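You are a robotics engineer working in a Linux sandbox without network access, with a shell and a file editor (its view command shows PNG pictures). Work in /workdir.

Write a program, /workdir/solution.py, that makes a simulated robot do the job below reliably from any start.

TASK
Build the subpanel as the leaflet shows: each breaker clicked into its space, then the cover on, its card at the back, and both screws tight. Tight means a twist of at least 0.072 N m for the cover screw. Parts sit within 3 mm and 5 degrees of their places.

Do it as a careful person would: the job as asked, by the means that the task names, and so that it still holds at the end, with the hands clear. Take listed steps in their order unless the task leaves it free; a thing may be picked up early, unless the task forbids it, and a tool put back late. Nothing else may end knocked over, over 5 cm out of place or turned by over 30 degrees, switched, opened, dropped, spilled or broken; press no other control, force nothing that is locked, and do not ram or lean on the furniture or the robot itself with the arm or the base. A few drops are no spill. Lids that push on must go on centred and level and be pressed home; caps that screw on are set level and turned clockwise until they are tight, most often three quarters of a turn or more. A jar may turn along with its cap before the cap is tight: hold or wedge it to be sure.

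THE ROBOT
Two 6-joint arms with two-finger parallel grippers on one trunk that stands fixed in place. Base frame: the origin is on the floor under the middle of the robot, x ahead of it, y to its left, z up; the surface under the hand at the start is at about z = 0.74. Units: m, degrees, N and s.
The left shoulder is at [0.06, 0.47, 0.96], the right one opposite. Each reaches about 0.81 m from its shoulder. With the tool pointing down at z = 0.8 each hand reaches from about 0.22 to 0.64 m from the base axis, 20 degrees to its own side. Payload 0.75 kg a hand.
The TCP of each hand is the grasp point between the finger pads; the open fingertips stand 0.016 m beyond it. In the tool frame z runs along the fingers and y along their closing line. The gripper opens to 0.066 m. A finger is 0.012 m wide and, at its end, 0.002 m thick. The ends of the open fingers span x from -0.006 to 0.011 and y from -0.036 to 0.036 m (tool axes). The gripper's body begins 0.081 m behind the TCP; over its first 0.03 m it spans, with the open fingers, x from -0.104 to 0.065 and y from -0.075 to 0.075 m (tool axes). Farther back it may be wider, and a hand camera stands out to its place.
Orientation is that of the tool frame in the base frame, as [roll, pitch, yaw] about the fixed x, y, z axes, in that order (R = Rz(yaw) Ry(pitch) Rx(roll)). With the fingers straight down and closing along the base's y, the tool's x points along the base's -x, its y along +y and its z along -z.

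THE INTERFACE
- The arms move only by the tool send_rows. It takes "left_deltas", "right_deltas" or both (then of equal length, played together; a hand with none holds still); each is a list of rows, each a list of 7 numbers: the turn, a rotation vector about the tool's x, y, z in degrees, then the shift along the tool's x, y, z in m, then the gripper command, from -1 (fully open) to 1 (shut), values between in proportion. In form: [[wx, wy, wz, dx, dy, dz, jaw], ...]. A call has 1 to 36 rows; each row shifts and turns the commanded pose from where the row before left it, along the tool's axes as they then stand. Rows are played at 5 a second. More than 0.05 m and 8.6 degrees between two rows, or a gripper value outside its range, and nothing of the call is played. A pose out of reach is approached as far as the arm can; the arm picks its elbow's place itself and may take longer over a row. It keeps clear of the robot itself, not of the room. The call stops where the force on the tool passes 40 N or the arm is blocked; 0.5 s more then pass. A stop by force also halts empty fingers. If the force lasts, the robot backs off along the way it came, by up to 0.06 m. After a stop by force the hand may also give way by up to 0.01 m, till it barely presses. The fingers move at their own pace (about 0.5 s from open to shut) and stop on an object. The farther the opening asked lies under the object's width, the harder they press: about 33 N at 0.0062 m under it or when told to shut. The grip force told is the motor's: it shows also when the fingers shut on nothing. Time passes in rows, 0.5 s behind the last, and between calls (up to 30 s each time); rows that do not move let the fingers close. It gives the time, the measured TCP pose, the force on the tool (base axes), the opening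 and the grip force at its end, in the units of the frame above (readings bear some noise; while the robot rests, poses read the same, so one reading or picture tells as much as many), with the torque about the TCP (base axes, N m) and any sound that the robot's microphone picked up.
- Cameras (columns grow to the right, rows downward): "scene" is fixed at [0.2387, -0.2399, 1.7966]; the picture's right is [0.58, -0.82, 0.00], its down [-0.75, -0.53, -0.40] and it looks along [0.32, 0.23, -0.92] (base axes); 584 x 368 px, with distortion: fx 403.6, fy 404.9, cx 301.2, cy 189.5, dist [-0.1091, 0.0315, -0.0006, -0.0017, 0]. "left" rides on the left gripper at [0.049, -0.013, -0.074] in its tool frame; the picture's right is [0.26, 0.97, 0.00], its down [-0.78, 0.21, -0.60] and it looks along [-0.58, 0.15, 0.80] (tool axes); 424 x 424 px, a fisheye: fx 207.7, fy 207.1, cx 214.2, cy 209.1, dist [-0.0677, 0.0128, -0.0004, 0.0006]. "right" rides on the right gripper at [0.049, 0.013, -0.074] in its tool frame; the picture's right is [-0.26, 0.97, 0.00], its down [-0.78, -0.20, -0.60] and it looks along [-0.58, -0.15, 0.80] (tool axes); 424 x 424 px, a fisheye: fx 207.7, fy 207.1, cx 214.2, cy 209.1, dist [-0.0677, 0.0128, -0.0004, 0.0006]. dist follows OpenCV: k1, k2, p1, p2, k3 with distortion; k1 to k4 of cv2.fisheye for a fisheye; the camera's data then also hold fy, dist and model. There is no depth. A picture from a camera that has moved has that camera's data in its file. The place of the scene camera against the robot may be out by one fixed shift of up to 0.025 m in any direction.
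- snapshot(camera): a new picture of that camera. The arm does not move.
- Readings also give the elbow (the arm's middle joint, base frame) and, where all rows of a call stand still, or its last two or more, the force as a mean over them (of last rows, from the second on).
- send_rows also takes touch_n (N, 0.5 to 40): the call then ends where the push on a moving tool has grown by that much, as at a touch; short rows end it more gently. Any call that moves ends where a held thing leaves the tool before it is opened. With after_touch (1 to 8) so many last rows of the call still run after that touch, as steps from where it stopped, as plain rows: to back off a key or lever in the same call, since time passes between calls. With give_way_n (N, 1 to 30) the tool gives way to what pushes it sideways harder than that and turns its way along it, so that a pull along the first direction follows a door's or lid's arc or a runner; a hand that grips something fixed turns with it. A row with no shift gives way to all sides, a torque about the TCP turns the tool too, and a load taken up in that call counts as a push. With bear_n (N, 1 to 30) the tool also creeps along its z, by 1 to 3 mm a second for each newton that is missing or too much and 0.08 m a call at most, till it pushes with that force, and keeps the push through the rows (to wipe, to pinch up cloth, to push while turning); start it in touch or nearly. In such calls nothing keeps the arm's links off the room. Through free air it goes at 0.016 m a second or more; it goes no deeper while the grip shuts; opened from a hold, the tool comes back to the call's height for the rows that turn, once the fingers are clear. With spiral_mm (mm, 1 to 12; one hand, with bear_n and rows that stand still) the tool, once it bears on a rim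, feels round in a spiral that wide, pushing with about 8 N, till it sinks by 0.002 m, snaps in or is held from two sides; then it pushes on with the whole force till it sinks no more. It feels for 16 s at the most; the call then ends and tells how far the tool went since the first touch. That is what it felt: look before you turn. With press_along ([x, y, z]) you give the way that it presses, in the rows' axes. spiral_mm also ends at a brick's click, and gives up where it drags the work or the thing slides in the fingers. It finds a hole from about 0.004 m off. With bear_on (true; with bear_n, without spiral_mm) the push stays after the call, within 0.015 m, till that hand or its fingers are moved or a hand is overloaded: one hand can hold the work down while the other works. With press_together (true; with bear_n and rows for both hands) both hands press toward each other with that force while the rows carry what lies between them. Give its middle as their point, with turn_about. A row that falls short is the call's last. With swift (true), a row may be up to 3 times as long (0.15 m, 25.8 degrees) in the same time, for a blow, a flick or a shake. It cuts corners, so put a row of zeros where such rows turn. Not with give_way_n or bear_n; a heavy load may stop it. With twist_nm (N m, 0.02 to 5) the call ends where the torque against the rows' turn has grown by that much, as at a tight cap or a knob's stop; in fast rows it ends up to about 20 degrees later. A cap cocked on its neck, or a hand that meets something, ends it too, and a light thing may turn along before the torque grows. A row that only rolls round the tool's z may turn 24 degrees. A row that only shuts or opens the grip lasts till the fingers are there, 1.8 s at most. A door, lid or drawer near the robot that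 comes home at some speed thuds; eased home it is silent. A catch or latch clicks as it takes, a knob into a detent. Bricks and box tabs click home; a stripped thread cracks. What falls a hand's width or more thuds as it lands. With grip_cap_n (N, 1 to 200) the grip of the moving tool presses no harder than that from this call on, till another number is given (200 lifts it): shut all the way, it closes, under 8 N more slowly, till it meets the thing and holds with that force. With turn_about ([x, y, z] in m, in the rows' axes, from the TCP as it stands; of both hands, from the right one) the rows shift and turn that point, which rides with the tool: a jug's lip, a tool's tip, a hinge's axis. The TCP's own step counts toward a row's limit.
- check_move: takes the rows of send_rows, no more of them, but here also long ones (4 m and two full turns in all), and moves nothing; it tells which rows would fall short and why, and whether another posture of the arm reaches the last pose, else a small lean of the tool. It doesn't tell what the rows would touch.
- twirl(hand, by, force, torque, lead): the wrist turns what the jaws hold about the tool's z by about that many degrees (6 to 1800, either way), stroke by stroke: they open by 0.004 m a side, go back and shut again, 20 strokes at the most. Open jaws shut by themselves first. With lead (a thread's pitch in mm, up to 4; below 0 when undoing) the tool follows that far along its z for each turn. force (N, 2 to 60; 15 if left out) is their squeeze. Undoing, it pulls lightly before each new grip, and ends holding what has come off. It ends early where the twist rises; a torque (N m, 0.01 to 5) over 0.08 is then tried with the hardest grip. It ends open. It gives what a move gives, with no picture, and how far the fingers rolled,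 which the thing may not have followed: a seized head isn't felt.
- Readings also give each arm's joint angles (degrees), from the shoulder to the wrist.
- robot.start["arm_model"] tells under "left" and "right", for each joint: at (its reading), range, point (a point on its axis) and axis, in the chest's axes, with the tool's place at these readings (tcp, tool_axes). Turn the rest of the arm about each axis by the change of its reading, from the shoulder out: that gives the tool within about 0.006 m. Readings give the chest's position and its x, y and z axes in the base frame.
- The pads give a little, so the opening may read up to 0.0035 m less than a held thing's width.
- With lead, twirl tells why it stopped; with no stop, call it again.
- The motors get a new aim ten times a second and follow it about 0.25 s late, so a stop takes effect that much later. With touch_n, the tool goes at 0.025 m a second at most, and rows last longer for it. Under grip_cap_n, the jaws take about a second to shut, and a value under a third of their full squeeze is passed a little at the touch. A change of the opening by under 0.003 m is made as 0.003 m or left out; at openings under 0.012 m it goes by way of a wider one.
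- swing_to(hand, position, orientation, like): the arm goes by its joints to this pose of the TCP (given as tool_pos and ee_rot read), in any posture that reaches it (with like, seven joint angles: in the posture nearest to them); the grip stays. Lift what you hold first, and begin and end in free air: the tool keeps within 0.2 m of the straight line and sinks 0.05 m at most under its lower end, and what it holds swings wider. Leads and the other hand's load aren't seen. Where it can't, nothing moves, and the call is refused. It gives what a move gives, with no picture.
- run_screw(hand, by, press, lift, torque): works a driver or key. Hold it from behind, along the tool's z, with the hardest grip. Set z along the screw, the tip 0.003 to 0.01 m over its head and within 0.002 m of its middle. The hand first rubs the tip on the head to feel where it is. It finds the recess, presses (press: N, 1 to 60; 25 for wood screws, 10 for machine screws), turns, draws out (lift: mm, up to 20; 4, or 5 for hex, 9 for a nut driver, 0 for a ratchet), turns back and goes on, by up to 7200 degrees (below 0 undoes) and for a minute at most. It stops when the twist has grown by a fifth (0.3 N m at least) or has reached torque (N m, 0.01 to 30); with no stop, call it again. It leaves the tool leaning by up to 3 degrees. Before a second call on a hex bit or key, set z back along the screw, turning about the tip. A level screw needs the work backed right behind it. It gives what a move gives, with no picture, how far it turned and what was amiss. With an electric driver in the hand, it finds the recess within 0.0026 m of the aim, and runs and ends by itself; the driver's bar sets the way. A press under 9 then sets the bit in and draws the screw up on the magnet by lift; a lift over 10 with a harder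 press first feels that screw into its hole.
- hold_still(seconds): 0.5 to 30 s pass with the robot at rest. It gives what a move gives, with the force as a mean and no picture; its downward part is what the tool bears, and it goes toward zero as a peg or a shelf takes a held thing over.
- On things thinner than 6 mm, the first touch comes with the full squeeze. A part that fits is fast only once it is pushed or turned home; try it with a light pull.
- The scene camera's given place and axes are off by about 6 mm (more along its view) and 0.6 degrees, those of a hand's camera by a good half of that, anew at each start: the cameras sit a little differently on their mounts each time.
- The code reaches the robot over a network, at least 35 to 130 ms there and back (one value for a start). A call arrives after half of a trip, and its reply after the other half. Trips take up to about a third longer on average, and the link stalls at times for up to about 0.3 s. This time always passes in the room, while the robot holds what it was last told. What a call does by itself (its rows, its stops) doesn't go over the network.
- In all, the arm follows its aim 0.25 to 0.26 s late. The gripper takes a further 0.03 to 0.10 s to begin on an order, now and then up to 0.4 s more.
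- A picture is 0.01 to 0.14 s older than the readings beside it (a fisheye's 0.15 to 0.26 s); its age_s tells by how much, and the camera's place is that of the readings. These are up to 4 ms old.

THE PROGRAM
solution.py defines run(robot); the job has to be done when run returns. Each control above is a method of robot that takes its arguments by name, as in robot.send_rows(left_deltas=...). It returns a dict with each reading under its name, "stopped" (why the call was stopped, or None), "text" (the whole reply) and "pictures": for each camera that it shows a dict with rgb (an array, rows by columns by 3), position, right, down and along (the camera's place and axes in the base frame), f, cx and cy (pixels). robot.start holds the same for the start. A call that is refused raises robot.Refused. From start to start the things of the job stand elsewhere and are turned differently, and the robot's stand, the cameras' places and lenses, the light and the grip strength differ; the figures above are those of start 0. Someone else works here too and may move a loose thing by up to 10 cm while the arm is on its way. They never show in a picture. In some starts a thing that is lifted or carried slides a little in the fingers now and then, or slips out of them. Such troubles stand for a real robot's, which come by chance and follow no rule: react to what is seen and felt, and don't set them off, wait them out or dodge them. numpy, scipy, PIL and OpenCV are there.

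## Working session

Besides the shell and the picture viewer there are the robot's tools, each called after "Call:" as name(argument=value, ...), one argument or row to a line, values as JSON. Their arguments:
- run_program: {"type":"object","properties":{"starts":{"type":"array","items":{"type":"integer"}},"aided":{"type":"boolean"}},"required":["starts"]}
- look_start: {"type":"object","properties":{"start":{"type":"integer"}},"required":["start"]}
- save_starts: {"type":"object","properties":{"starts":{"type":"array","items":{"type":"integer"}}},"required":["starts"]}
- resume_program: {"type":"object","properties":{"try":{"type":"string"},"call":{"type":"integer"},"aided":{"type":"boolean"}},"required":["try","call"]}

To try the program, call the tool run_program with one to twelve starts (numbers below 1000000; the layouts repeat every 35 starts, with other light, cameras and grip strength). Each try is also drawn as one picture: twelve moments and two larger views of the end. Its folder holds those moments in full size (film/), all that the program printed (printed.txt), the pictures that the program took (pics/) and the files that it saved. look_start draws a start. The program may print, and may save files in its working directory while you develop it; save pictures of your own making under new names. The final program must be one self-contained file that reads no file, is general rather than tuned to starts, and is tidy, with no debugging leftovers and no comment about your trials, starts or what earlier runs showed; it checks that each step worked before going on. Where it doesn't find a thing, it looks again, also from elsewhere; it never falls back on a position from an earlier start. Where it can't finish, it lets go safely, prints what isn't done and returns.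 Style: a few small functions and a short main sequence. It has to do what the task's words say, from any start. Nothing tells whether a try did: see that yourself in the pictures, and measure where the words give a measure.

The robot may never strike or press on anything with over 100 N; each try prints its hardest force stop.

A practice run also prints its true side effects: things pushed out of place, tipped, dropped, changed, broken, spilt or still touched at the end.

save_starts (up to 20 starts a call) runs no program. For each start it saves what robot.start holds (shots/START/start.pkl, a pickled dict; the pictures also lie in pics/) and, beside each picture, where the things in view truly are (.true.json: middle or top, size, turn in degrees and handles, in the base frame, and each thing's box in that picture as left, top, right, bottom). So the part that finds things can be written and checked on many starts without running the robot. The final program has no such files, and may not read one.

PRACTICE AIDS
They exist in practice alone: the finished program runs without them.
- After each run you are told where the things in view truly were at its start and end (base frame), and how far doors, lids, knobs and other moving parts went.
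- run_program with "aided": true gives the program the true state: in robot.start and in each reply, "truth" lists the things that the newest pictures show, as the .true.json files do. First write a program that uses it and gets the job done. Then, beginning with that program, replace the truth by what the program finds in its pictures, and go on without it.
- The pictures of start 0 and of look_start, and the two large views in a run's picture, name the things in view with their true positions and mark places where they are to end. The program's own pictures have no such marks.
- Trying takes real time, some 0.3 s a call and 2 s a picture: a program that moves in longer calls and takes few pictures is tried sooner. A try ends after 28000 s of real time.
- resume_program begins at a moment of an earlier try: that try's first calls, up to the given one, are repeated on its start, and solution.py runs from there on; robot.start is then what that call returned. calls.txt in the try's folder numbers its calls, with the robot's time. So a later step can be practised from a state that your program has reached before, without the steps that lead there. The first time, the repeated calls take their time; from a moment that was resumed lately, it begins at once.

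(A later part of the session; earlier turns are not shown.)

```bash
cd /workdir; cat src/j_breakers.py src/k_cover.py; cat dev.py bundle.py m_drop.py ed.py ll.sh lr.sh t_c.py
```

```text
# ---------------------------------------------------------------- the breakers

ORDER = (("green", 1.5), ("red", 3), ("blue", 4), ("yellow", 5), ("red", 6), ("blue", 7), ("red", 8))
NUDGES = np.array([(0, 0), (0, 0.6), (0, -0.6), (0.8, 0.3), (-0.8, -0.3), (0, 0), (0, 1), (0, -1), (1, -0.5), (-1, 0.5)]) / 1000
SEATED = np.array([0.002, 0.002, 0.002, 2, 2, 2])


def build_in(shop, part, place):
    """Makes a part a piece of the box."""
    box = shop.one("box")
    pieces = [(paint, apply(place, np.divide(corners, 1000)) * 1000) for paint, corners in part.solid.parts]
    box.solid = Solid(box.solid.parts + pieces, 4)
    shop.use_up(part)
    next(other for other in shop.kit if other.name == "box").solid = box.solid


def sight_in(shop, arm, part, grip, guesses=()):
    """Corrects the box's pose and the grip on a part from one picture."""
    view = arm.look()
    grip = held_as(shop, arm, view, part, grip)
    confirm(shop, view, shop.one("box"), guesses=guesses)
    return grip


def press_home(arm, M):
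    """Presses straight down toward a tool frame, harder while nothing gives way; tells whether it clicked."""
    snaps, force = arm.snaps, 0
    while arm.snaps == snaps and force < 38:
        height = arm.tool[2, 3] - M[2, 3]
        pushed = arm.press([lifted(M, max(0, height - 0.002))], -force * Z)
        log(f"press {force}", arm.force, (gap(M, arm.tool) * [1000, 1000, 1000, 1, 1, 1]).round(1))
        if not pushed or force > 11 and height > 0.007 and arm.tool[2, 3] - M[2, 3] > 0.007:
            break
        force = force / 2 if arm.tool[2, 3] - M[2, 3] < height - 0.003 else force + 4
    arm.press([arm.tool], np.zeros(3))
    return arm.snaps > snaps


def click_in(shop, breaker, grip, seat):
    """Lowers the held breaker beside its neighbour and presses it home; tells whether it clicked."""
    arm, box = shop.right, shop.one("box")

    def hover(x, y, height, within):
        M = box.pose @ shift(x, y, height) @ seat @ grip.frame
        done = arm.line(M, 0.006) and arm.settle(M, within, 4) < 5
        note(shop, None, breaker, f"down {height}", arm.force, M @ inv(grip.frame), arm.tool @ inv(grip.frame))
        return done
    grip = sight_in(shop, arm, breaker, grip, guesses=ONE_SPACE_OFF)
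    if not (hover(0, -0.004, 0.07, 1.5) and hover(0, -0.001, 0.018, 0.8)):
        return False
    for x, y in NUDGES[:5]:
        grip = sight_in(shop, arm, breaker, grip)
        if not hover(x, y, 0.014, 0.4):
            break
        if press_home(arm, box.pose @ shift(x, y, 0) @ seat @ grip.frame):
            return True
        arm.line(lifted(box.pose @ seat @ grip.frame, 0.018), 0.003, free=False)
    return False


def insert_breaker(shop, colour, space):
    station_box(shop)
    arm, breaker, box = shop.right, stand_ready(shop, colour), shop.one("box")
    seat = shift(0, 0.0254 * (4.5 - space), 0.013)
    take(shop, arm, breaker, TOP_GRIP)
    travel(shop, arm, box.pose @ shift(0, -0.004, 0.09) @ seat @ TOP_GRIP.frame, [(breaker, TOP_GRIP)])
    for _ in range(2):
        if click_in(shop, breaker, TOP_GRIP, seat):
            let_go(arm, TOP_GRIP)
            breaker.pose = box.pose @ seat
            confirm(shop, arm.look(), breaker, SEATED)
            return build_in(shop, breaker, seat)
        arm.line(raised(arm.hand, arm.tool, 0.07), 0.006)
    raise Setback(f"the {colour} breaker does not click in")


# ---------------------------------------------------------------- the cover

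LID = shift(0, 0, 0.0645)
HANGING = np.array([0.005, 0.005, 0.005, 3, 3, 3])
STANDING = np.array([0.005, 0.005, 0.002, 0.5, 0.5, 3])


def light_enough(shop, cover):
    """Whether the cover lies so near the left shoulder that this can lift it."""
    return norm((cover.middle - SHOULDER["left"])[:2]) < 0.54 or cover.middle[2] > BENCH + 0.025


def lid_grip(shop, cover, others, margin=0.003):
    """A grip with which the left hand can both take the cover and set it on the box, or None."""
    arm, seat = shop.left, shop.one("box").pose @ LID
    for grip in leaning(TAB, X, (40, 30), 10.6, 20) if light_enough(shop, cover) else ():
        M = seat @ grip.frame
        if (M[1, 2] < 0 and reaches(arm, M, 5) and reaches(arm, lifted(M, 0.04), 5)
                and reaches(arm, cover.pose @ grip.frame, 1000 * margin) and can_grip(arm, cover, grip, others, margin)):
            return grip
    return None


def slide_cover(shop, cover):
    """Slides the cover by its tab toward the left shoulder; tells whether there was a way."""
    arm, others = shop.left, shop.others(cover)
    for spot, grip in itertools.product(((0.47, 0.28), (0.5, 0.36), (0.45, 0.22), (0.54, 0.3)), grips_for(cover)):
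        goal = resting(cover, np.r_[spot, 0], 0)
        if (can_grip(arm, cover, grip, others) and can_grip(arm, goal, grip, others, 0.01)
                and not in_the_way(others, cover, goal.pose, 0.01)):
            drag(shop, arm, cover, grip, goal.pose)
            return True
    return False


def fetch_cover(shop):
    """Brings the cover to where it can be lifted onto the box; gives it with the grip for that."""
    for _ in range(6):
        cover = shop.one("cover")
        grip = lid_grip(shop, cover, shop.others(cover))
        if grip:
            return cover, grip
        if light_enough(shop, cover):
            moved = move(shop, cover, [Z], lid_grip, home={"left": (0.44, 0.3), "right": (0.5, 0)})
        else:
            moved = slide_cover(shop, cover)
        if not (moved or make_room(shop, cover) or shove(shop, cover)):
            break
    raise Setback("the cover cannot be taken")


def watch_box(shop):
    """Leaves the right hand where its camera sees the box, clear of the cover and the left hand to come."""
    arm, box = shop.right, shop.one("box")
    seat = box.pose @ LID
    coming = [Thing("cover", COVER, lifted(seat, height) @ shift(0, -0.02, 0)) for height in (0, 0.04, 0.08)]
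    M = next((M for M in vantages(arm, apply(seat, (0, -0.06, 0)), 0.21, shop.things + coming)
              if apply(inv(seat), hand_at(M, OPEN).middle)[1] < -0.2), None)
    if M is None:
        raise Setback("the box cannot be watched")
    arm.grip(OPEN)
    travel(shop, arm, M)
    arm.rest()
    arm.parked = True
    confirm(shop, arm.look(), box, STANDING, ONE_SPACE_OFF)


def watched(shop, cover, grip):
    """The grip on the cover as both cameras show it."""
    arm = shop.left
    held_as(shop, arm, arm.look(), cover, grip)
    view, before = shop.right.look(), cover.pose
    match = refine(cover, [view], shop.things + [hand_at(arm.tool, arm.opening)], HANGING, reach=(16, 6, 3))
    note(shop, view, cover, "watched", match, before)
    log("  off", gap(shop.one("box").pose @ LID, cover.pose) * [1000, 1000, 1000, 1, 1, 1])
    if match < 0.3:
        raise Setback("the cover is not seen over the box")
    return grip._replace(frame=inv(cover.pose) @ arm.tool)


def off_seat(shop, cover):
    """How far the cover's worst corner is from its place on the box."""
    return abs(apply(inv(shop.one("box").pose @ LID) @ cover.pose, COVER.corners) - COVER.corners).max()


def lower_cover(shop, cover, grip):
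    """Taps the held cover on the box till it drops over the rim and the breakers; tells whether it did."""
    arm, seat = shop.left, shop.one("box").pose @ LID
    for height in (0.035, 0.016):
        seen = watched(shop, cover, grip)
        advance(arm, lifted(seat @ seen.frame, height))
    for x, y in np.vstack([NUDGES[:1], NUDGES]):
        M = seat @ shift(x, y, 0) @ watched(shop, cover, grip).frame
        arm.settle(lifted(M, 0.012), 0.4, 5)
        log("hover", gap(M, arm.tool) * [1000, 1000, 1000, 1, 1, 1], arm.force)
        for height in (0.006, 0.001, -0.003):
            arm.line(lifted(M, height), 0.002, free=False)
            log("  tap", height, gap(M, arm.tool) * [1000, 1000, 1000, 1, 1, 1], arm.force)
            if arm.tool[2, 3] - M[2, 3] > height + 0.0035:
                break
        seen = watched(shop, cover, grip)
        if off_seat(shop, cover) < 0.003:
            return True
        arm.line(lifted(seat @ seen.frame, 0.015), 0.003, free=False)
    return False


def seated(shop, cover):
    """Whether a close look shows the cover down on the box at all four corners."""
    box = shop.one("box")
    if off_seat(shop, cover) > 0.012:
        return False
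    views = look_round(shop, apply(box.pose, (0, 0, 0.07)), 0.2, 3)
    box.pose = levelled(box.pose, BENCH)
    for thing, loose in ((cover, HANGING), (box, STANDING), (cover, HANGING)):
        match = refine(thing, views, shop.things, loose)
    for view in views:
        note(shop, view, cover, "seated", match, box.pose @ LID)
    return match > 0.3 and off_seat(shop, cover) < 0.003


def put_cover_on(shop):
    for _ in range(4):
        if seated(shop, shop.one("cover")):
            return build_in(shop, shop.one("cover"), LID)
        station_box(shop)
        cover, grip = fetch_cover(shop)
        watch_box(shop)
        take(shop, shop.left, cover, grip)
        travel(shop, shop.left, lifted(shop.one("box").pose @ LID @ grip.frame, 0.055), [(cover, grip)])
        if not lower_cover(shop, cover, grip):
            break
        let_go(shop.left, grip)
    raise Setback("the cover does not go down on the box")
"""dev harness: logging, checkpoints, resume"""
import S,pickle,os,time,traceback,copy
from S import *
np.set_printoptions(precision=4,suppress=True,linewidth=200)
MM=np.array([1000,1000,1000,1,1,1])
class Counting:
    def __init__(s,r): s._r=r;s.n=0;s.start=r.start;s.Refused=r.Refused;s.t=0;s.truth=[];s.seen={}
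    def __getattr__(s,k):
        f=getattr(s._r,k)
        def g(**a):
            s.n+=1;r=f(**a);s.t=r.get('t',s.t)
            pickle.dump((s.n,k,a,{x:y for x,y in r.items() if x not in('pictures','truth')},[(x.hand,x.command) for x in ARMS]),TR);TR.flush()
            if k=='snapshot': s.truth=r.get('truth',[]);s.seen.update({(t['name'],tuple(t['centre'])):t for t in s.truth})
            elif r.get('stopped') or 'heard' in r['text'] or 'out of reach' in r['text']:
                log('   !!',k,r.get('stopped') or '',*[l[:150] for l in r['text'].split('\n') if 'heard' in l or 'out of reach' in l])
            return r
        return g
ARMS=[];TR=None;R=None;LOG=None;VS=None;NV=0
def log(*a): print(f'[{R.n} {R.t:.0f}s]',*a,file=LOG,flush=True)
def g1(A,B): return (gap(A,B)*MM).round(1)
def note(shop,view,thing,tag,value='',before=None,pose=None):
    global NV
    pose=thing.pose if pose is None and thing is not None else pose;ex=[]
    if view is not None:
        v=copy.copy(view);v.__dict__.pop('tones',0);v.__dict__.pop('clear',0)
        v.tag=f'{NV} {tag} {thing.name if thing else ""}';v.things=([thing.at(thing.pose)] if thing else [])+[o.at(o.pose) for o in shop.things if o is not thing];v.truth=R.truth
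        v.things=[(t.name,t.pose,None if t.solid in S.SOLIDS.values() or t.name in('screw','holder','stand') else t.solid.parts) for t in v.things]
        pickle.dump(v,VS);VS.flush();ex.append(f'v{NV}');NV+=1
        if thing is not None and R.truth:
            t=min(R.truth,key=lambda t:norm(t['centre']-thing.middle));ex.append(f"truth {t['name']} {((t['centre']-thing.middle)*1e3).round(1)} tilt {t['tilt']}")
    log(tag,thing.name if thing else '',np.round(value,4) if not isinstance(value,str) else value,'' if before is None else g1(before,pose),*ex)
NS=0
def keep(views,shop):
    global NS
    W=[copy.copy(v) for v in views]
    for v in W: v.__dict__.pop('tones',0);v.__dict__.pop('clear',0)
    pickle.dump((W,{a.hand:a.mount for a in shop.arms},{a.hand:a.error for a in shop.arms},list(R.seen.values()),shop.things,shop.kit),open(f'survey{NS}.pkl','wb'));NS+=1;R.seen={}
    ARMS[:]=shop.arms
def checkpoint(shop,tag):
    for a in shop.arms: a.robot=None
    pickle.dump((R.n,shop),open(f'cp_{tag}.pkl','wb'));log('CHECKPOINT',tag)
    for a in shop.arms: a.robot=R
def restore(path):
    n,shop=pickle.load(open(f'/workdir/runs/{path}.pkl','rb'))
    for a in shop.arms: a.robot=R
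    for t in shop.things+shop.kit:
        for s in list(S.SOLIDS.values())+[S.SCREW,S.HOLDER,S.STAND]:
            if len(s.parts)==len(t.solid.parts) and [p for p,_ in s.parts]==[p for p,_ in t.solid.parts]: t.solid=s
    ARMS[:]=shop.arms
    if 'screws' not in shop.__dict__: shop.screws={s:'entered' if s in shop.entered else 'loose' for s in (-1,1)}
    for a in shop.arms: a.read(a.reply);a.__dict__.setdefault('carried',());a.__dict__.setdefault('swivelled',False)
    return shop
def begin(robot):
    global R,LOG,VS,TR
    TR=open('trace.pk','wb')
    R=Counting(robot);LOG=open('log.txt','w');VS=open('views.pk','wb');S.note=note;S.checkpoint=checkpoint;S.log=log;S.keep=keep
    return R
def guarded(f):
    def run(robot):
        try: f(begin(robot))
        except Exception as e: log(traceback.format_exc());print('EXC',repr(e)[:200])
        print('calls',R.n,'t',round(R.t),'cpu',round(time.process_time()))
    return run
"""bundle.py MAIN.py : self-contained solution.py with the dev harness"""
import sys,os
os.system('python3 /workdir/build.py')
out='import sys,types\n'
for n in ('S','dev'):
    out+=f"_m=sys.modules['{n}']=types.ModuleType('{n}');exec(compile({open(f'/workdir/{n}.py').read()!r},'/workdir/{n}.py','exec'),_m.__dict__)\n"
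open('/workdir/solution.py','w').write(out+open(sys.argv[1]).read())
import S,dev,os
from dev import *
START=int(os.getcwd().split('start')[-1].split('_')[0]) if 'start' in os.getcwd() else 0
DROPS=START in (36,39,41,42,43,46)
rng=np.random.default_rng(START)
def drop(arm,M,what):
    arm.line(M);o=arm.opening;arm.grip(min(OPEN,o+.02));arm.rest();arm.grip(0);log('FORCED DROP',what,M[:3,3],arm.opening)
    raise Setback('forced drop')
def patch():
    click_in,lower_cover,aim=S.click_in,S.lower_cover,S.Driving.aim
    todo=set(rng.choice(7,3,replace=False).tolist())|{'cover','driver'}
    def c(shop,breaker,grip,seat):
        n=7-sum(k.name in COLOURS for k in shop.kit)
        if n in todo:
            todo.remove(n);drop(shop.right,shift(rng.uniform(-.03,.07),rng.uniform(-.06,.04),rng.uniform(0,.02))@shop.right.tool,breaker.name)
        return click_in(shop,breaker,grip,seat)
    def l(shop,cover,grip):
        if 'cover' in todo:
            todo.remove('cover');drop(shop.left,shift(rng.uniform(-.01,.04),rng.uniform(0,.1),.01)@shop.left.tool,'cover')
        return lower_cover(shop,cover,grip)
    def a(self,offset):
        if 'driver' in todo:
            todo.remove('driver');drop(self.arm,shift(.01,rng.uniform(-.02,.02),0)@self.arm.tool,'driver')
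        return aim(self,offset)
    S.click_in,S.lower_cover,S.Driving.aim=c,l,a
@guarded
def run(robot):
    if DROPS: patch()
    S.run(robot)
def sub(f,a,b,c=1):
    f='/workdir/src/'+f if '/' not in f and f[1]=='_' else f
    s=open(f).read(); assert s.count(a)>=1,(f,a); assert c==0 or s.count(a)==1,(f,a,s.count(a)); open(f,'w').write(s.replace(a,b))
def span(f,a,b,new):
    """replace from a up to (not including) b; b=None: to the end"""
    f='/workdir/src/'+f; s=open(f).read(); i=s.index(a); j=len(s) if b is None else s.index(b,i+1); open(f,'w').write(s[:i]+new+s[j:])
#!/bin/bash
# ll.sh RUN excludepattern n : compact tail of a log
sed -E 's/ truth [a-z ]+/ T/; s/ +/ /g; s/\[ /[/g; s/ [0-9]+s\]/]/; s/; the commanded pose.*//; s/surveyed.*/surveyed/; s/send_rows stopped in//' runs/$1/log.txt | grep -v -E "$2" | cut -c1-200 | tail -$3
#!/bin/bash
# lr.sh RUN from to : log lines by call number
sed -E 's/ truth [a-z ]+/ T/; s/ +/ /g; s/\[ /[/g; s/surveyed.*/surveyed/; s/; the commanded pose.*//; s/ [0-9]+s\]/]/' runs/$1/log.txt | awk -v a=$2 -v b=$3 '{n=substr($1,2)+0} n>=a&&n<=b' | cut -c1-170
import sys
from tr import *
T=trace_of(sys.argv[1])
for e in T:
    n,k,a,r,cmd=e
    if int(sys.argv[2])<=n<=int(sys.argv[3]) and k!='snapshot':
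        h=a.get('hand') or ('left' if 'left_deltas' in a else 'right');rows=a.get(h+'_deltas',[])
        print(n,k[:5],h[0],len(rows),np.round(r[h+'_tool_pos'],3),read_joints(r,h).round(0),np.round(r[h+'_contact_force']),r[h+'_width'],(r['stopped'] or '')[11:75])
```

```bash
cd /workdir; for s in 47 64 35 42; do echo "== $s"; grep -n -E "aimed|  set|  turn|circle|laid|run down" runs/046_start$s/log.txt | cut -c1-260; done
```

```text
== 47
301:[767 1445s] run down screw 2569.7472  v135 truth cover screw [-1.6 -1.2 -0.2] tilt 0
322:[857 1660s] run down screw 2254.0897  v146 truth cover screw [-1.4 -1.7 -0.7] tilt 0
330:[889 1745s] circle [ 9.3888  1.8444  0.1697 -1.2097] [ 0.0991  0.1824  0.2274 -0.2006 -0.2458 -0.1255 -0.0807  0.1436] length 170.10414867313978 -1.1495605843275103 [ 0.0332 -0.1154 -0.1142] 0.0311
332:[896 1759s] aimed [0. 0.] [-0.5 -0.2  0.  -0.6  0.3 -0. ] 11.7 -0.26
333:[902 1766s]   set [11.7 10.5  7.5  5.5  3.1  3.1  3.1] [1.2 2.3] [-0.5 -1.6  5.3]
334:[913 1782s]   turn 25:-0.00/-0.0 50:-0.02/-0.0 75:0.03/-0.0 100:-0.00/-1.9 125:0.08/-3.1 130:0.15/-3.4 134:0.21/-3.3 138:0.17/-3.3 142:0.24/-3.3 146:0.27/-3.3 unwound 144 -0.03 0.0311 [-0.1  0.4  8.7] [-0.3 -0.8]
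339:[932 1832s] circle [10.6451  0.896  -0.5122 -0.1669] [-0.136   0.1719  0.1461 -0.0561 -0.03    0.0461  0.02   -0.1618] length 168.95458808881224 -0.010406463873346594 [ 0.0357 -0.1179 -0.1123] 0.031
341:[945 1852s] aimed [0. 0.] [-0.2  0.5  0.  -0.6  0.7  0. ] 12.5 -0.06
342:[955 1863s]   set [12.5 11.7 10.4  9.4  7.4  6.4  4.6  4.   2.   0.9  0.8] [-0.4  2.1] [-0.6 -1.7  2.3]
343:[959 1868s]   turn 24:0.22/-1.0 28:0.25/-1.0 32:0.25/-1.0 unwound 30 -0.0 0.031 [-1.6 -2.4  3.8] [0.1 0.3]
344:[964 1887s] laid [ 0.8994 -0.0782  1.3248  0.1851 -0.122  -0.0639] [-7.1  5.9  6.6]
== 64
339:[941 1836s] run down screw 2387.9385  v160 truth cover screw [-4.8  2.   0.3] tilt 0
359:[1024 2044s] run down screw 2180.6155  v170 truth cover screw [-4.5  0.7  0.2] tilt 0
367:[1055 2128s] circle [ 6.0229  0.2158 -0.9478  1.0147] [ 0.371  -0.4534 -0.9352 -0.0675  0.4178  0.6331  0.1464 -0.1123] length 170.10414867313978 2.0821844116921966 [ 0.004  -0.0789 -0.1549] 0.031
369:[1061 2141s] aimed [0. 0.] [-0.2 -0.   0.  -0.5  0.3  0.4] 11.0 -0.12
370:[1067 2148s]   set [11.   7.1  1.9 -0.7 -2.  -2.  -2. ] [-0.4  0. ] [-0.6 -0.3 10.1]
371:[1072 2154s]   turn 24:0.16/-0.2 29:0.19/-0.2 33:0.27/-0.0 36:0.26/0.0 unwound 34 -0.01 0.031 [ 3.6  4.3 13.1] [0.4 0.2]
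376:[1091 2206s] circle [ 5.7608  0.2186 -0.8239 -0.2153] [ 0.1523 -0.5012 -0.5837  0.3152  0.3961  0.1163  0.0354  0.0697] length 172.18633308483197 -0.21829491931089712 [ 0.0095 -0.0735 -0.1495] 0.031
378:[1104 2226s] aimed [0. 0.] [-0.3  0.2  0.  -0.5  0.7  0.1] 12.5 0.09
379:[1113 2236s]   set [12.5  9.5  8.6  6.6  5.3  2.7 -0.3 -1.2 -1.3 -1.4] [0.3 0.8] [-2.3 -0.2  2.5]
380:[1122 2248s]   turn 25:0.04/0.3 50:-0.04/0.2 74:0.08/-1.0 79:0.16/-1.0 83:0.19/-0.9 87:0.21/-0.9 91:0.27/-0.9 95:0.31/-0.9 unwound 92 0.0 0.031 [-2.6  0.9  4.9] [ 0.1 -0.1]
381:[1126 2264s] laid [ 0.4607 -0.8767  2.7274  0.0363 -0.6139  0.0992] [-4.6  5.3 10.4]
== 35
410:[1562 3104s] run down screw 1196.9145  v188 truth cover screw [-2.9 -3.   1.5] tilt 0
431:[1663 3355s] run down screw 2253.7611  v199 truth cover screw [-2.7 -2.   0.3] tilt 0
439:[1695 3443s] circle [-0.1998 -0.298   1.8254 -3.9225] [ 0.1696 -0.1755 -0.0801  0.5291  0.4349 -0.6202 -0.5244  0.2667] length 170.10414867313978 -3.7104070321883773 [ 0.0516 -0.1145 -0.1077] 0.0312
441:[1700 3455s] aimed [0. 0.] [-0.3  0.2  0.  -0.4  0.4 -0. ] 14.7 0.36
442:[1706 3462s]   set [14.7  9.1  4.  -0.2 -0.9 -1.1 -1.1] [0.3 0.6] [ 1.3  2.2 11.9]
443:[1714 3473s]   turn 25:0.02/-0.2 51:0.01/-0.4 75:0.12/-1.4 80:0.14/-1.4 84:0.18/-1.4 89:0.24/-1.2 93:0.22/-1.2 unwound 91 -0.04 0.0312 [-1.4 -3.4  6.5] [ 0.3 -0. ]
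448:[1733 3525s] circle [-1.7965  0.0294  0.6177 -1.0992] [-0.1502  0.3586  0.3124 -0.0539 -0.0058 -0.1093 -0.1565 -0.1953] length 166.39374164095142 -1.1640230733485928 [ 0.0476 -0.1136 -0.1145] 0.0312
450:[1746 3545s] aimed [0. 0.] [-0.7 -0.7  0.  -0.6  0.8 -0.2] 10.1 0.0
451:[1753 3553s]   set [10.1  8.5  7.1  6.   4.6  3.4  3.2  3.2] [-0.8 -0.1] [-0.1 -0.3  3.4]
452:[1760 3565s]   turn 25:0.04/-0.6 50:0.04/-1.4 75:0.04/-2.1 99:0.07/-2.5 124:0.04/-2.1 149:0.02/-2.2 174:0.03/-2.3 unwound 174 0.03 0.0312 [-2.9 -0.1  4.4] [ 1.  -0.9]
453:[1774 3600s] aimed [0. 0.] [ 0.5  0.5  0.  -0.6  1.  -0. ] 7.5 0.14
454:[1781 3608s]   set [ 7.5  4.5  1.5 -0.6 -2.8 -4.9 -5.4 -5.4] [ 1.9 -0.8] [-2.8 -2.   7.2]
455:[1788 3620s]   turn 25:-0.01/-5.5 50:0.03/-5.7 75:0.01/-5.7 100:0.02/-5.6 125:-0.00/-6.0 150:-0.02/-6.4 175:0.03/-6.6 unwound 175 0.03 0.0312 [-0.3  0.3 13.7] [-0.4  0. ]
456:[1802 3655s] aimed [0. 2.] [-2.   0.6  0.  -0.6  0.9 -0.2] 7.1 -0.25
457:[1812 3667s]   set [ 7.1  6.3  5.2  4.2  2.5  0.9 -1.1 -2.5 -4.1 -4.9 -5.6] [-3.8 -1. ] [-2.9 -2.6  2.7]
458:[1819 3679s]   turn 25:0.02/-6.0 50:-0.01/-6.4 75:-0.00/-6.5 100:0.01/-7.0 125:-0.00/-7.0 150:0.03/-7.4 175:-0.00/-7.7 unwound 175 -0.0 0.0312 [-1.2  0.7  9. ] [2.4 1.6]
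459:[1833 3715s] aimed [ 0. -2.] [-1.9 -0.9  0.  -0.7  1.  -0.4] 3.7 -0.36
460:[1838 3720s]   set [ 3.7  3.1  0.9 -0.4 -0.5 -0.5] [-3.2 -2.7] [-1.3 -1.5  2.7]
461:[1845 3733s]   turn 25:0.05/-0.3 50:0.05/-1.1 75:0.01/-1.4 100:0.04/-1.4 124:-0.01/-2.9 149:-0.01/-4.9 174:-0.01/-7.5 unwound 174 -0.01 0.0312 [-1.3 -1.4  0.7] [0.4 1. ]
462:[1859 3768s] aimed [2. 0.] [-0.3  1.2  0.  -0.6  1.  -0.2] 6.6 -0.02
463:[1865 3775s]   set [ 6.6  4.4  1.7 -1.3 -2.8 -2.8 -2.8] [0.6 0.6] [-3.1 -2.7  6.6]
464:[1872 3787s]   turn 25:0.01/-2.9 50:0.03/-2.8 76:0.03/-2.8 101:0.07/-2.7 125:0.02/-2.6 150:0.02/-2.3 175:0.05/-2.8 unwound 175 0.05 0.0312 [ 0.   2.2 16.1] [1.4 0.4]
465:[1886 3823s] aimed [-2.  0.] [ 0.9 -0.4  0.  -0.5  0.9  0.1] 6.4 -0.07
466:[1893 3831s]   set [ 6.4  2.5 -0.6 -4.2 -7.7 -8.6 -8.6 -8.7] [-5.1 -4.6] [-0.4  1.6 12.1]
467:[1900 3843s]   turn 25:-0.01/-8.7 50:-0.01/-8.8 75:0.03/-8.8 100:0.03/-8.8 125:0.01/-9.4 149:0.00/-9.6 174:0.01/-9.9 unwound 174 0.01 0.0312 [-0.4  2.2 14.4] [-0.6  2.6]
472:[1919 3894s] circle [-4.7657 -5.0365  2.0361 -4.3023] [-0.1917  0.1864  0.2013  0.3169  0.3016 -0.3267 -0.3112 -0.1765] length 165.22971856760282 -4.338754148350643 [ 0.049  -0.1124 -0.1118] 0.0312
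474:[1932 3913s] aimed [0. 0.] [ 1.7 -0.3  0.  -0.5  0.8  0.1] 13.1 -0.08
475:[1938 3920s]   set [13.1 10.1  6.9  4.8  3.9  3.8  3.8] [4.4 0.8] [-3.4 -3.2  5.4]
476:[1945 3933s]   turn 25:0.01/-0.2 50:-0.03/-0.3 75:-0.01/-0.5 100:-0.02/-0.3 125:-0.00/0.1 150:-0.00/0.1 175:0.04/-1.5 unwound 175 0.04 0.0312 [-0.9  0.   9.3] [-1.5 -1.8]
477:[1959 3968s] aimed [0. 0.] [ 0.3 -0.6  0.  -0.8  0.8 -0.4] 8.0 0.11
478:[1965 3974s]   set [ 8.   4.8  0.5 -3.5 -5.3 -5.4 -5.4] [-0.5 -3. ] [-2.8 -1.6  8.9]
479:[1972 3987s]   turn 25:-0.01/-5.6 50:0.01/-5.7 75:-0.02/-5.8 100:0.00/-6.1 125:0.00/-6.3 150:0.01/-6.9 174:0.00/-7.2 unwound 174 0.0 0.0312 [-2.8  3.2 14.8] [-0.7  1.3]
480:[1986 4022s] aimed [0. 2.] [-1.7  0.4  0.  -0.7  1.  -0.5] 7.1 -0.38
481:[1991 4028s]   set [7.1 5.9 4.6 2.4 2.2 2. ] [-1.4  3.7] [-0.8 -0.6  0.1]
482:[1998 4040s]   turn 25:0.04/-0.8 50:0.01/-2.5 75:-0.02/-2.8 100:0.03/-3.0 124:0.02/-3.4 149:-0.01/-4.1 174:-0.01/-4.3 unwound 174 -0.01 0.0312 [-1.2  0.1  3.5] [1.2 1.9]
483:[2012 4076s] aimed [ 0. -2.] [-0.2  0.   0.  -0.8  0.9 -0.3] 6.4 -0.47
484:[2018 4083s]   set [6.4 5.  4.1 3.7 3.1 2.6 2.5] [-0.6 -1.9] [-0.9 -1.4 -0.1]
485:[2025 4095s]   turn 25:0.01/-1.0 50:0.01/-2.5 75:0.04/-4.0 100:-0.02/-5.0 125:0.00/-6.9 150:0.02/-8.9 175:0.01/-10.8 unwound 175 0.01 0.0292 [-2.  -2.5 -1.2] [1.3 1.2]
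486:[2039 4130s] aimed [2. 0.] [-0.2  0.3  0.  -0.9  1.  -0.3] 3.8 -0.33
487:[2046 4138s]   set [  3.8   0.6  -2.5  -5.7  -8.5 -11.3 -11.3 -11.3] [-4.1 -2.5] [-0.6 -1.1  5.5]
489:[2056 4167s] laid [ 1.1723  2.1901 -0.4475 -0.016  -0.0476  0.2685] [-3.2 -1.7  3.1]
499:[2165 4416s] circle [ 3.2822 -1.0215  1.0697 -2.2595] [-0.2356 -0.0757  0.0701  0.334   0.189  -0.1678 -0.0235 -0.0905] length 170.10414867313978 -2.292946915706777 [ 0.0514 -0.115  -0.1156] 0.0312
501:[2178 4436s] aimed [0. 0.] [ 1.2 -0.5  0.  -0.6  0.7 -0.4] 12.6 0.1
502:[2187 4446s]   set [12.6 10.4  7.9  5.3  2.4  1.3  1.2  0.3 -0.  -0. ] [0.3 0.1] [-2.3 -1.4  4.5]
503:[2194 4458s]   turn 25:-0.00/0.2 50:0.03/-0.1 75:0.05/-0.1 100:-0.00/-0.4 125:0.02/-0.3 150:0.01/-0.0 175:0.03/-0.1 unwound 175 0.03 0.0312 [-0.7  0.8  7. ] [-0.3 -0.6]
512:[2208 4498s] aimed [0. 0.] [  35.1 -171.7    0.     7.4  -18.8   -6. ] 76.2 1.33
513:[2210 4500s]   set [76.2 76.2 76.5] [  60.2 -154.5] [-0.3  8.9  3.8]
557:[2255 4535s]   turn 0:-0.04/0.0 -0:-0.06/0.0 -0:-0.07/0.0 -0:-0.05/0.0 0:-0.06/0.2 0:-0.06/0.2 0:-0.06/0.3 0:-0.03/0.3 0:-0.05/0.3 0:-0.05/0.3 0:-0.03/0.3 0:-0.04/0.3 0:-0.09/0.3 0:-0.04/0.3 0:-0.06/0.3 0:-0.05/0.3 0:-0.01/0.3 0:-0.08/0.3 0:-0.04/0.3 0:-0.
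559:[2261 4554s] laid [ 3.7181  1.5958  1.334   0.1421 -0.2472  0.9758] [-3.3 -1.   3.3]
== 42
455:[1983 4047s] run down screw 2282.387  v237 truth cover screw [ 7.9 -2.4  0.6] tilt 0
478:[2090 4308s] run down screw 2530.4946  v249 truth cover screw [ 6.3 -1.5  1. ] tilt 0
490:[2136 4422s] circle [ 9.5401 -0.125  -0.5021 -2.3505] [-0.0906 -0.1143 -0.0824 -0.0474 -0.0787  0.2201  0.2518 -0.0584] length 169.41774648297306 -4.841319384599487 [ 0.0032 -0.0735 -0.153 ] 0.0312
512:[2284 4768s] circle [ 7.4338  0.2414 -0.9502 -1.2666] [ 0.1012 -0.0396 -0.1809 -0.2427 -0.1015  0.3232  0.1812 -0.041 ] length 170.10414867313978 -2.4856385335006514 [ 0.0049 -0.0714 -0.1484] 0.0312
514:[2289 4780s] aimed [0. 0.] [ 0.1  0.1  0.  -0.5  0.3 -0. ] 12.1 0.33
515:[2293 4785s]   set [12.1  7.1  3.8  3.7  3.5] [0.7 0.4] [-3.  -4.5  2.6]
516:[2296 4789s]   turn 24:0.22/0.1 28:0.23/0.0 unwound 26 -0.04 0.0312 [-0.4  0.7 11.3] [0.4 0.5]
521:[2315 4840s] circle [ 7.6371  0.7952 -1.1095 -0.544 ] [-0.0668 -0.0741 -0.068  -0.0125 -0.0184  0.1469  0.1533 -0.0603] length 167.61851013963917 -1.0447650708068605 [ 0.0032 -0.0742 -0.1563] 0.0312
523:[2328 4860s] aimed [0. 0.] [-0.2  0.9  0.  -0.6  0.7  0. ] 12.6 0.02
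524:[2332 4864s]   set [12.6 11.  10.5 10.2 10. ] [3.1 2.8] [-1.  -1.7  0.2]
525:[2339 4877s]   turn 25:-0.03/-2.0 50:0.03/-3.5 75:0.02/-4.1 100:-0.01/-3.9 125:0.04/-5.2 150:0.01/-5.8 175:-0.01/-6.8 unwound 175 -0.01 0.0312 [-0.1  0.8  0.4] [1.8 0.2]
526:[2353 4912s] aimed [0. 0.] [ 0.7 -0.1  0.  -0.7  0.8 -0.1] 8.6 -0.02
527:[2360 4921s]   set [8.6 7.8 5.8 3.7 1.7 0.6 0.3 0.1] [ 1.1 -1.1] [-1.1 -0.2  0.8]
528:[2367 4932s]   turn 25:0.02/-2.2 50:-0.01/-4.3 76:0.03/-4.8 101:-0.01/-5.7 126:0.22/-6.2 129:0.22/-6.1 unwound 127 -0.04 0.0312 [-2.6  0.7  4. ] [1.2 1.4]
529:[2371 4947s] laid [-1.4177 -1.1319 -0.1036  0.0181 -0.0118  0.3279] [-3.6  5.5  4.3]
```

```bash
cd /workdir; ./lr.sh 046_start35 1380 1570 | cut -c1-150; echo; ./lr.sh 046_start35 2190 2216 | head -20; echo; tail -c 1500 runs/046_start35/log.txt; cat runs/046_start35/printed.txt | tail -5; ls runs/046_start35 runs/046_start35/film
```

```text
[1410] inspect screw 0.767 v165 T[-7.3 -5.4 -0.5] tilt 82
[1410] inspect screw 0.767 v166 T[-7.3 -5.4 -0.5] tilt 82
[1410] inspect screw 0.767 v167 T[-7.3 -5.4 -0.5] tilt 82
[1410] surveyed
[1414] confirm screw 0.5325 [-1.4 -1.4 -0. 0. -0. -2.1] v168 T[-6.2 -4.2 -0.5] tilt 82
[1420] taken screw 0.008 [-0.3 -2.7 -0.4 0.2 0.1 -0.5]
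[1421] pinched screw 0.881 [-2. 1.2 -0. 0. 0. -0.1] v169 T[-4.2 -5.9 -0.5] tilt 82
[1438] inspect screw 0.6937 v170 T[-3.9 -4. -0.5] tilt 82
[1438] inspect screw 0.6937 v171 T[-3.9 -4. -0.5] tilt 82
[1438] inspect screw 0.6937 v172 T[-3.9 -4. -0.5] tilt 82
[1441] confirm screw 0.4947 [-1.5 3.5 -0. -0. -0. -0.8] v173 T[-2.2 -7.5 -0.5] tilt 82
[1447] taken screw 0.008 [0.3 -0.5 -0.5 0.2 -0.1 0.2]
[1448] pinched screw 0.0 [0. 0. 0. 0. 0. 0.] v174 T[-3. -7.3 -0.5] tilt 82
[1449] facing (np.float64(-0.00044068995137487577), np.float64(20.89862551285659), 130) [46.2879 45.7158 72.409 47.9605 64.567 78.6416]
[1452] confirm box 0.9182 [0.8 -1.3 -0.1 -0.2 -0.2 -0.1] v175 T[-2.1 -1.3 -11. ] tilt 0
[1454] confirm box 0.904 [0. 0.4 0. 0. 0. -0. ] v176 T[-2.1 -1.6 -11. ] tilt 0
[1458] hover [-0.4891 -0.0378 1.5526 -0.5214 -0.1772 -0.0406] [-2.7 -2.6 1. ]
[1459] tap 0.002 [0.6474 -1.2165 -2.299 -0.0124 -0.109 -0.36 ] [1.6 2.3 1.6]
[1460] tap 0.004 [-0.9442 -0.9052 -4.9326 -0.0942 0.1888 -0.1909] [-6. -6.6 1.2]
[1461] tap 0.006 [-1.6652 -0.291 -5.6323 -0.0592 -0.0588 0.2046] [-6.1 -5.9 1.6]
[1462] tap 0.008 [0.1701 0.3907 -7.5301 0.143 -0.0132 0.0347] [-3.2 -4. 1.3]
[1465] entered screw v177 T[-2. -2.3 -2. ] tilt 0
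[1465] CHECKPOINT in1
[1469] pushed [10.6433 10.9897 -6.632 0.9003 -0.8453 0.3999] [-0.3 18.7 3.2]
[1473] confirm box 0.6633 [-0.8 -1.3 0.5 -0. 0.1 0.4] v178 T[-1.5 10.3 5.5] tilt 0
[1476] confirm box 0.5283 [0.1 -1.3 0.1 -0. -0. -0.1] v179 T[-2.6 -1.4 -11.6] tilt 0
[1481] confirm box 0.4719 [0.1 0.5 0.2 0.1 0. -0. ] v180 T[-2.7 -1.8 -11.8] tilt 0
[1488] twirl [-0.2 0.3 0.4] 0.008 299 True [-0.6 0.4 0.6] 0.05 
[1492] confirm box 0.427 [-0.3 -0.6 -0.2 0. -0. -0.1] v181 T[-2.4 -1.2 -11.6] tilt 0
[1496] twirl [-0.1 -0.7 -0.8] 0.008 300 True [-0.4 0. -1.5] 0.01 
[1500] confirm box 0.3985 [0.3 -0.4 0.1 0. 0. 0. ] v182 T[-2.8 -1.8 -11.7] tilt 0
[1503] twirl [-0.2 0.2 1. ] 0.008 299 True [-0.3 1.3 1.6] 0.06 
[1507] confirm box 0.4391 [-0.4 0.3 0. -0. -0. 0. ] v183 T[-1.4 9.9 5.3] tilt 0
[1511] twirl [-0.1 -0.8 -0.2] 0.008 300 True [0. -0.2 -1. ] -0.01 
[1513] !! send_rows stopped in row 18 (right hand): the force on the tool passed its limit at 73 N (the readings are from after the stop)
[1514] confirm box 0.6184 [1.5 1.7 0.1 -0.1 0.1 -0.6] v184 T[-2. 10.1 5.2] tilt 0
[1521] !! send_rows right hand out of reach, approached as far as the arm can: row 1 (row 1: joint 6 at its end (1 is at the shoulder); short by 0.005
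[1522] !! send_rows right hand out of reach, approached as far as the arm can: row 1 (row 1: joint 6 at its end (1 is at the shoulder); short by 0.01 
[1523] !! send_rows right hand out of reach, approached as far as the arm can: row 1 (row 1: joint 6 at its end (1 is at the shoulder); short by 0.012
[1524] twirl [15.1 -17.4 4.8] 0.0 0 False [14.8 -17.3 4.8] 0.01 
[1528] confirm box 0.5214 [-1.4 -0.1 0. -0.1 -0. 0.5] v185 T[-0.6 10.2 5.2] tilt 0
[1529] !! send_rows right hand out of reach, approached as far as the arm can: row 1 (row 1: joint 6 at its end (1 is at the shoulder); short by 0.01 
[1530] !! send_rows right hand out of reach, approached as far as the arm can: row 2 (row 2: joint 6 at its end (1 is at the shoulder); short by 0.004
[1531] !! send_rows right hand out of reach, approached as far as the arm can: row 1 (row 1: joint 6 at its end (1 is at the shoulder); short by 0.009
[1532] !! send_rows right hand out of reach, approached as far as the arm can: row 1 (row 1: joint 6 at its end (1 is at the shoulder); short by 0.012
[1533] !! send_rows right hand out of reach, approached as far as the arm can: row 1 (row 1: joint 6 at its end (1 is at the shoulder); short by 0.014
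[1534] !! send_rows right hand out of reach, approached as far as the arm can: row 1 (row 1: joint 6 at its end (1 is at the shoulder); short by 0.014
[1535] twirl [21.5 -17.6 18.5] 0.0 0 False [21.4 -17.8 18.4] 0.02 
[1539] confirm box 0.5746 [0.1 -0.5 0.1 -0. -0.1 -0. ] v186 T[-0.7 10.6 5.1] tilt 0
[1540] !! send_rows right hand out of reach, approached as far as the arm can: row 1 (row 1: joint 6 at its end (1 is at the shoulder); short by 0.008
[1541] !! send_rows right hand out of reach, approached as far as the arm can: row 2 (row 2: joint 6 at its end (1 is at the shoulder); short by 0.003
[1542] !! send_rows right hand out of reach, approached as far as the arm can: row 1 (row 1: joint 6 at its end (1 is at the shoulder); short by 0.013
[1543] !! send_rows right hand out of reach, approached as far as the arm can: row 1 (row 1: joint 6 at its end (1 is at the shoulder); short by 0.016
[1544] !! send_rows right hand out of reach, approached as far as the arm can: row 1 (row 1: joint 6 at its end (1 is at the shoulder); short by 0.017
[1545] !! send_rows right hand out of reach, approached as far as the arm can: row 1 (row 1: joint 6 at its end (1 is at the shoulder); short by 0.023
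[1546] twirl [22.3 -18.5 34.2] 0.0 0 False [22.5 -18.9 33.6] -0.0 
[1550] confirm box 0.5973 [0. 0.2 -0.1 -0.1 -0. -0. ] v187 T[-0.7 10.4 5.2] tilt 0
[1551] !! send_rows right hand out of reach, approached as far as the arm can: row 1 (row 1: joint 6 at its end (1 is at the shoulder); short by 0.015
[1552] !! send_rows right hand out of reach, approached as far as the arm can: row 4 (row 4: joint 6 at its end (1 is at the shoulder); short by 0.003
[1553] !! send_rows right hand out of reach, approached as far as the arm can: row 1 (row 1: joint 6 at its end (1 is at the shoulder); short by 0.017
[1554] !! send_rows right hand out of reach, approached as far as the arm can: row 1 (row 1: joint 6 at its end (1 is at the shoulder); short by 0.019
[1555] !! send_rows right hand out of reach, approached as far as the arm can: row 1 (row 1: joint 6 at its end (1 is at the shoulder); short by 0.028
[1556] !! send_rows right hand out of reach, approached as far as the arm can: row 1 (row 1: joint 6 at its end (1 is at the shoulder); short by 0.03 
[1557] twirl [23. -21.4 45.4] 0.0 0 False [22.7 -22. 44.5] -0.03 
[1561] !! send_rows right hand out of reach, approached as far as the arm can: row 1 (row 1: joint 6 at its end (1 is at the shoulder); short by 0.013
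[1562] run down screw 1196.9145 v188 T[-2.9 -3. 1.5] tilt 0
[1569] confirm box 0.6178 [-0.1 -0.8 -0.4 0. -0.1 0.1] v189 T[-2.5 -1.8 -11.4] tilt 0

[2194] turn 25:-0.00/0.2 50:0.03/-0.1 75:0.05/-0.1 100:-0.00/-0.4 125:0.02/-0.3 150:0.01/-0.0 175:0.03/-0.1 unwound 175 0.03 0.0312 [-0.7 0.8 7. ] [-0.3 -0.6]
[2199] !! send_rows right hand out of reach, approached as far as the arm can: row 1 (row 1: joint 6 at its end (1 is at the shoulder); short by 0.008 m and 2.0 degrees)
[2201] !! send_rows right hand out of reach, approached as far as the arm can: row 1 (row 1: joint 6 at its end (1 is at the shoulder); short by 0.037 m and 7.0 degrees)
[2202] !! send_rows right hand out of reach, approached as far as the arm can: row 1 (row 1: joint 6 at its end (1 is at the shoulder); short by 0.018 m and 8.0 degrees)
[2204] !! send_rows right hand out of reach, approached as far as the arm can: row 15 (row 15: joint 5 at its end (1 is at the shoulder); short by 0.009 m and 4.0 degrees
[2205] !! send_rows right hand out of reach, approached as far as the arm can: row 2 (row 2: joint 5 at its end (1 is at the shoulder); short by 0.018 m and 5.0 degrees)
[2206] !! send_rows right hand out of reach, approached as far as the arm can: row 1 (row 1: joint 5 at its end (1 is at the shoulder); short by 0.039 m and 8.0 degrees)
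[2207] !! send_rows right hand out of reach, approached as far as the arm can: row 5 (row 5: the arm would meet the robot's body; short by 0.009 m and 2.0 degrees)
[2208] !! send_rows right hand out of reach, approached as far as the arm can: row 1 (row 1: the arm would meet the robot's body; short by 0.005 m and 6.0 degrees)
[2208] aimed [0. 0.] [35.1 -171.7 0. 7.4 -18.8 -6. ] 76.2 1.33
[2210] set [76.2 76.2 76.5] [60.2 -154.5] [-0.3 8.9 3.8]
[2211] !! send_rows right hand out of reach, approached as far as the arm can: row 1 (row 1: the arm would meet the robot's body; short by 0.003 m and 6.0 degrees)
[2212] !! send_rows right hand out of reach, approached as far as the arm can: row 1 (row 1: the arm would meet the robot's body; short by 0.001 m and 6.0 degrees)
[2213] !! send_rows right hand out of reach, approached as far as the arm can: row 1 (row 1: the arm would meet the robot's body; short by 0.001 m and 6.0 degrees)
[2214] !! send_rows right hand out of reach, approached as far as the arm can: row 1 (row 1: the arm would meet the robot's body; short by 0.001 m and 6.0 degrees)
[2215] !! send_rows right hand out of reach, approached as far as the arm can: row 1 (row 1: the arm would meet the robot's body; short by 0.001 m and 7.0 degrees)
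[2216] !! send_rows right hand out of reach, approached as far as the arm can: row 1 (row 1: the arm would meet the robot's body; short by 0.003 m and 7.0 degrees)

d_rows  right hand out of reach, approached as far as the arm can: row 1 (row 1: the arm would meet the robot's body; short by 0.007 m and 8.0 degrees)
[2252 4532s]    !! send_rows  right hand out of reach, approached as far as the arm can: row 2 (row 2: the arm would meet the robot's body; short by 0.002 m and 6.0 degrees)
[2253 4533s]    !! send_rows  right hand out of reach, approached as far as the arm can: row 1 (row 1: the arm would meet the robot's body; short by 0.007 m and 5.0 degrees)
[2255 4535s]   turn 0:-0.04/0.0 -0:-0.06/0.0 -0:-0.07/0.0 -0:-0.05/0.0 0:-0.06/0.2 0:-0.06/0.2 0:-0.06/0.3 0:-0.03/0.3 0:-0.05/0.3 0:-0.05/0.3 0:-0.03/0.3 0:-0.04/0.3 0:-0.09/0.3 0:-0.04/0.3 0:-0.06/0.3 0:-0.05/0.3 0:-0.01/0.3 0:-0.08/0.3 0:-0.04/0.3 0:-0.04/0.3 0:-0.05/0.3 0:-0.04/0.3 0:-0.04/0.3 0:-0.03/0.3 0:-0.06/0.3 0:-0.05/0.3 0:-0.00/0.3 0:-0.04/0.3 0:-0.08/0.3 0:-0.08/0.3 0:-0.07/0.3 0:-0.09/0.3 0:-0.03/0.4 0:-0.05/0.4 0:-0.08/0.4 0:-0.06/0.4 0:-0.05/0.4 0:-0.04/0.4 0:-0.06/0.4 0:-0.05/0.4 0:-0.06/0.4 5:0.28/-5.8 5:0.27/-8.2 unwound 3 -0.06 0.0312 [2.5 3.3 3.3] [-0.5  3.7]
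[2256 4537s]    !! send_rows  right hand out of reach, approached as far as the arm can: row 6 (row 6: the arm can't take that pose from this posture; short by 0.008 m and 8.0 degr
[2261 4554s] laid [ 3.7181  1.5958  1.334   0.1421 -0.2472  0.9758] [-3.3 -1.   3.3]
[2264 4558s] confirm driver 0.4122 [ 6.3  1.1 -0.4  0.4  0.1  0.1] v223 truth panel screwdriver [-5.4 -3.1  5.5] tilt 0
[2264 4558s] CHECKPOINT 8
calls 2266 t 4565 cpu 265
runs/046_start35:
calls.txt
cp_0.pkl
cp_1.pkl
cp_2.pkl
cp_3.pkl
cp_4.pkl
cp_5.pkl
cp_6.pkl
cp_7.pkl
cp_8.pkl
cp_down.pkl
cp_in-1.pkl
cp_in1.pkl
film
film.png
log.txt
pics
printed.txt
solution.py
survey0.pkl
survey1.pkl
survey2.pkl
survey3.pkl
survey4.pkl
survey5.pkl
survey6.pkl
survey7.pkl
survey8.pkl
trace.pk
views.pk

runs/046_start35/film:
00_0s.png
01_75s.png
02_197s.png
03_493s.png
04_848s.png
05_1166s.png
06_1598s.png
07_2182s.png
08_2835s.png
09_3498s.png
10_4090s.png
11_4565s.png
```

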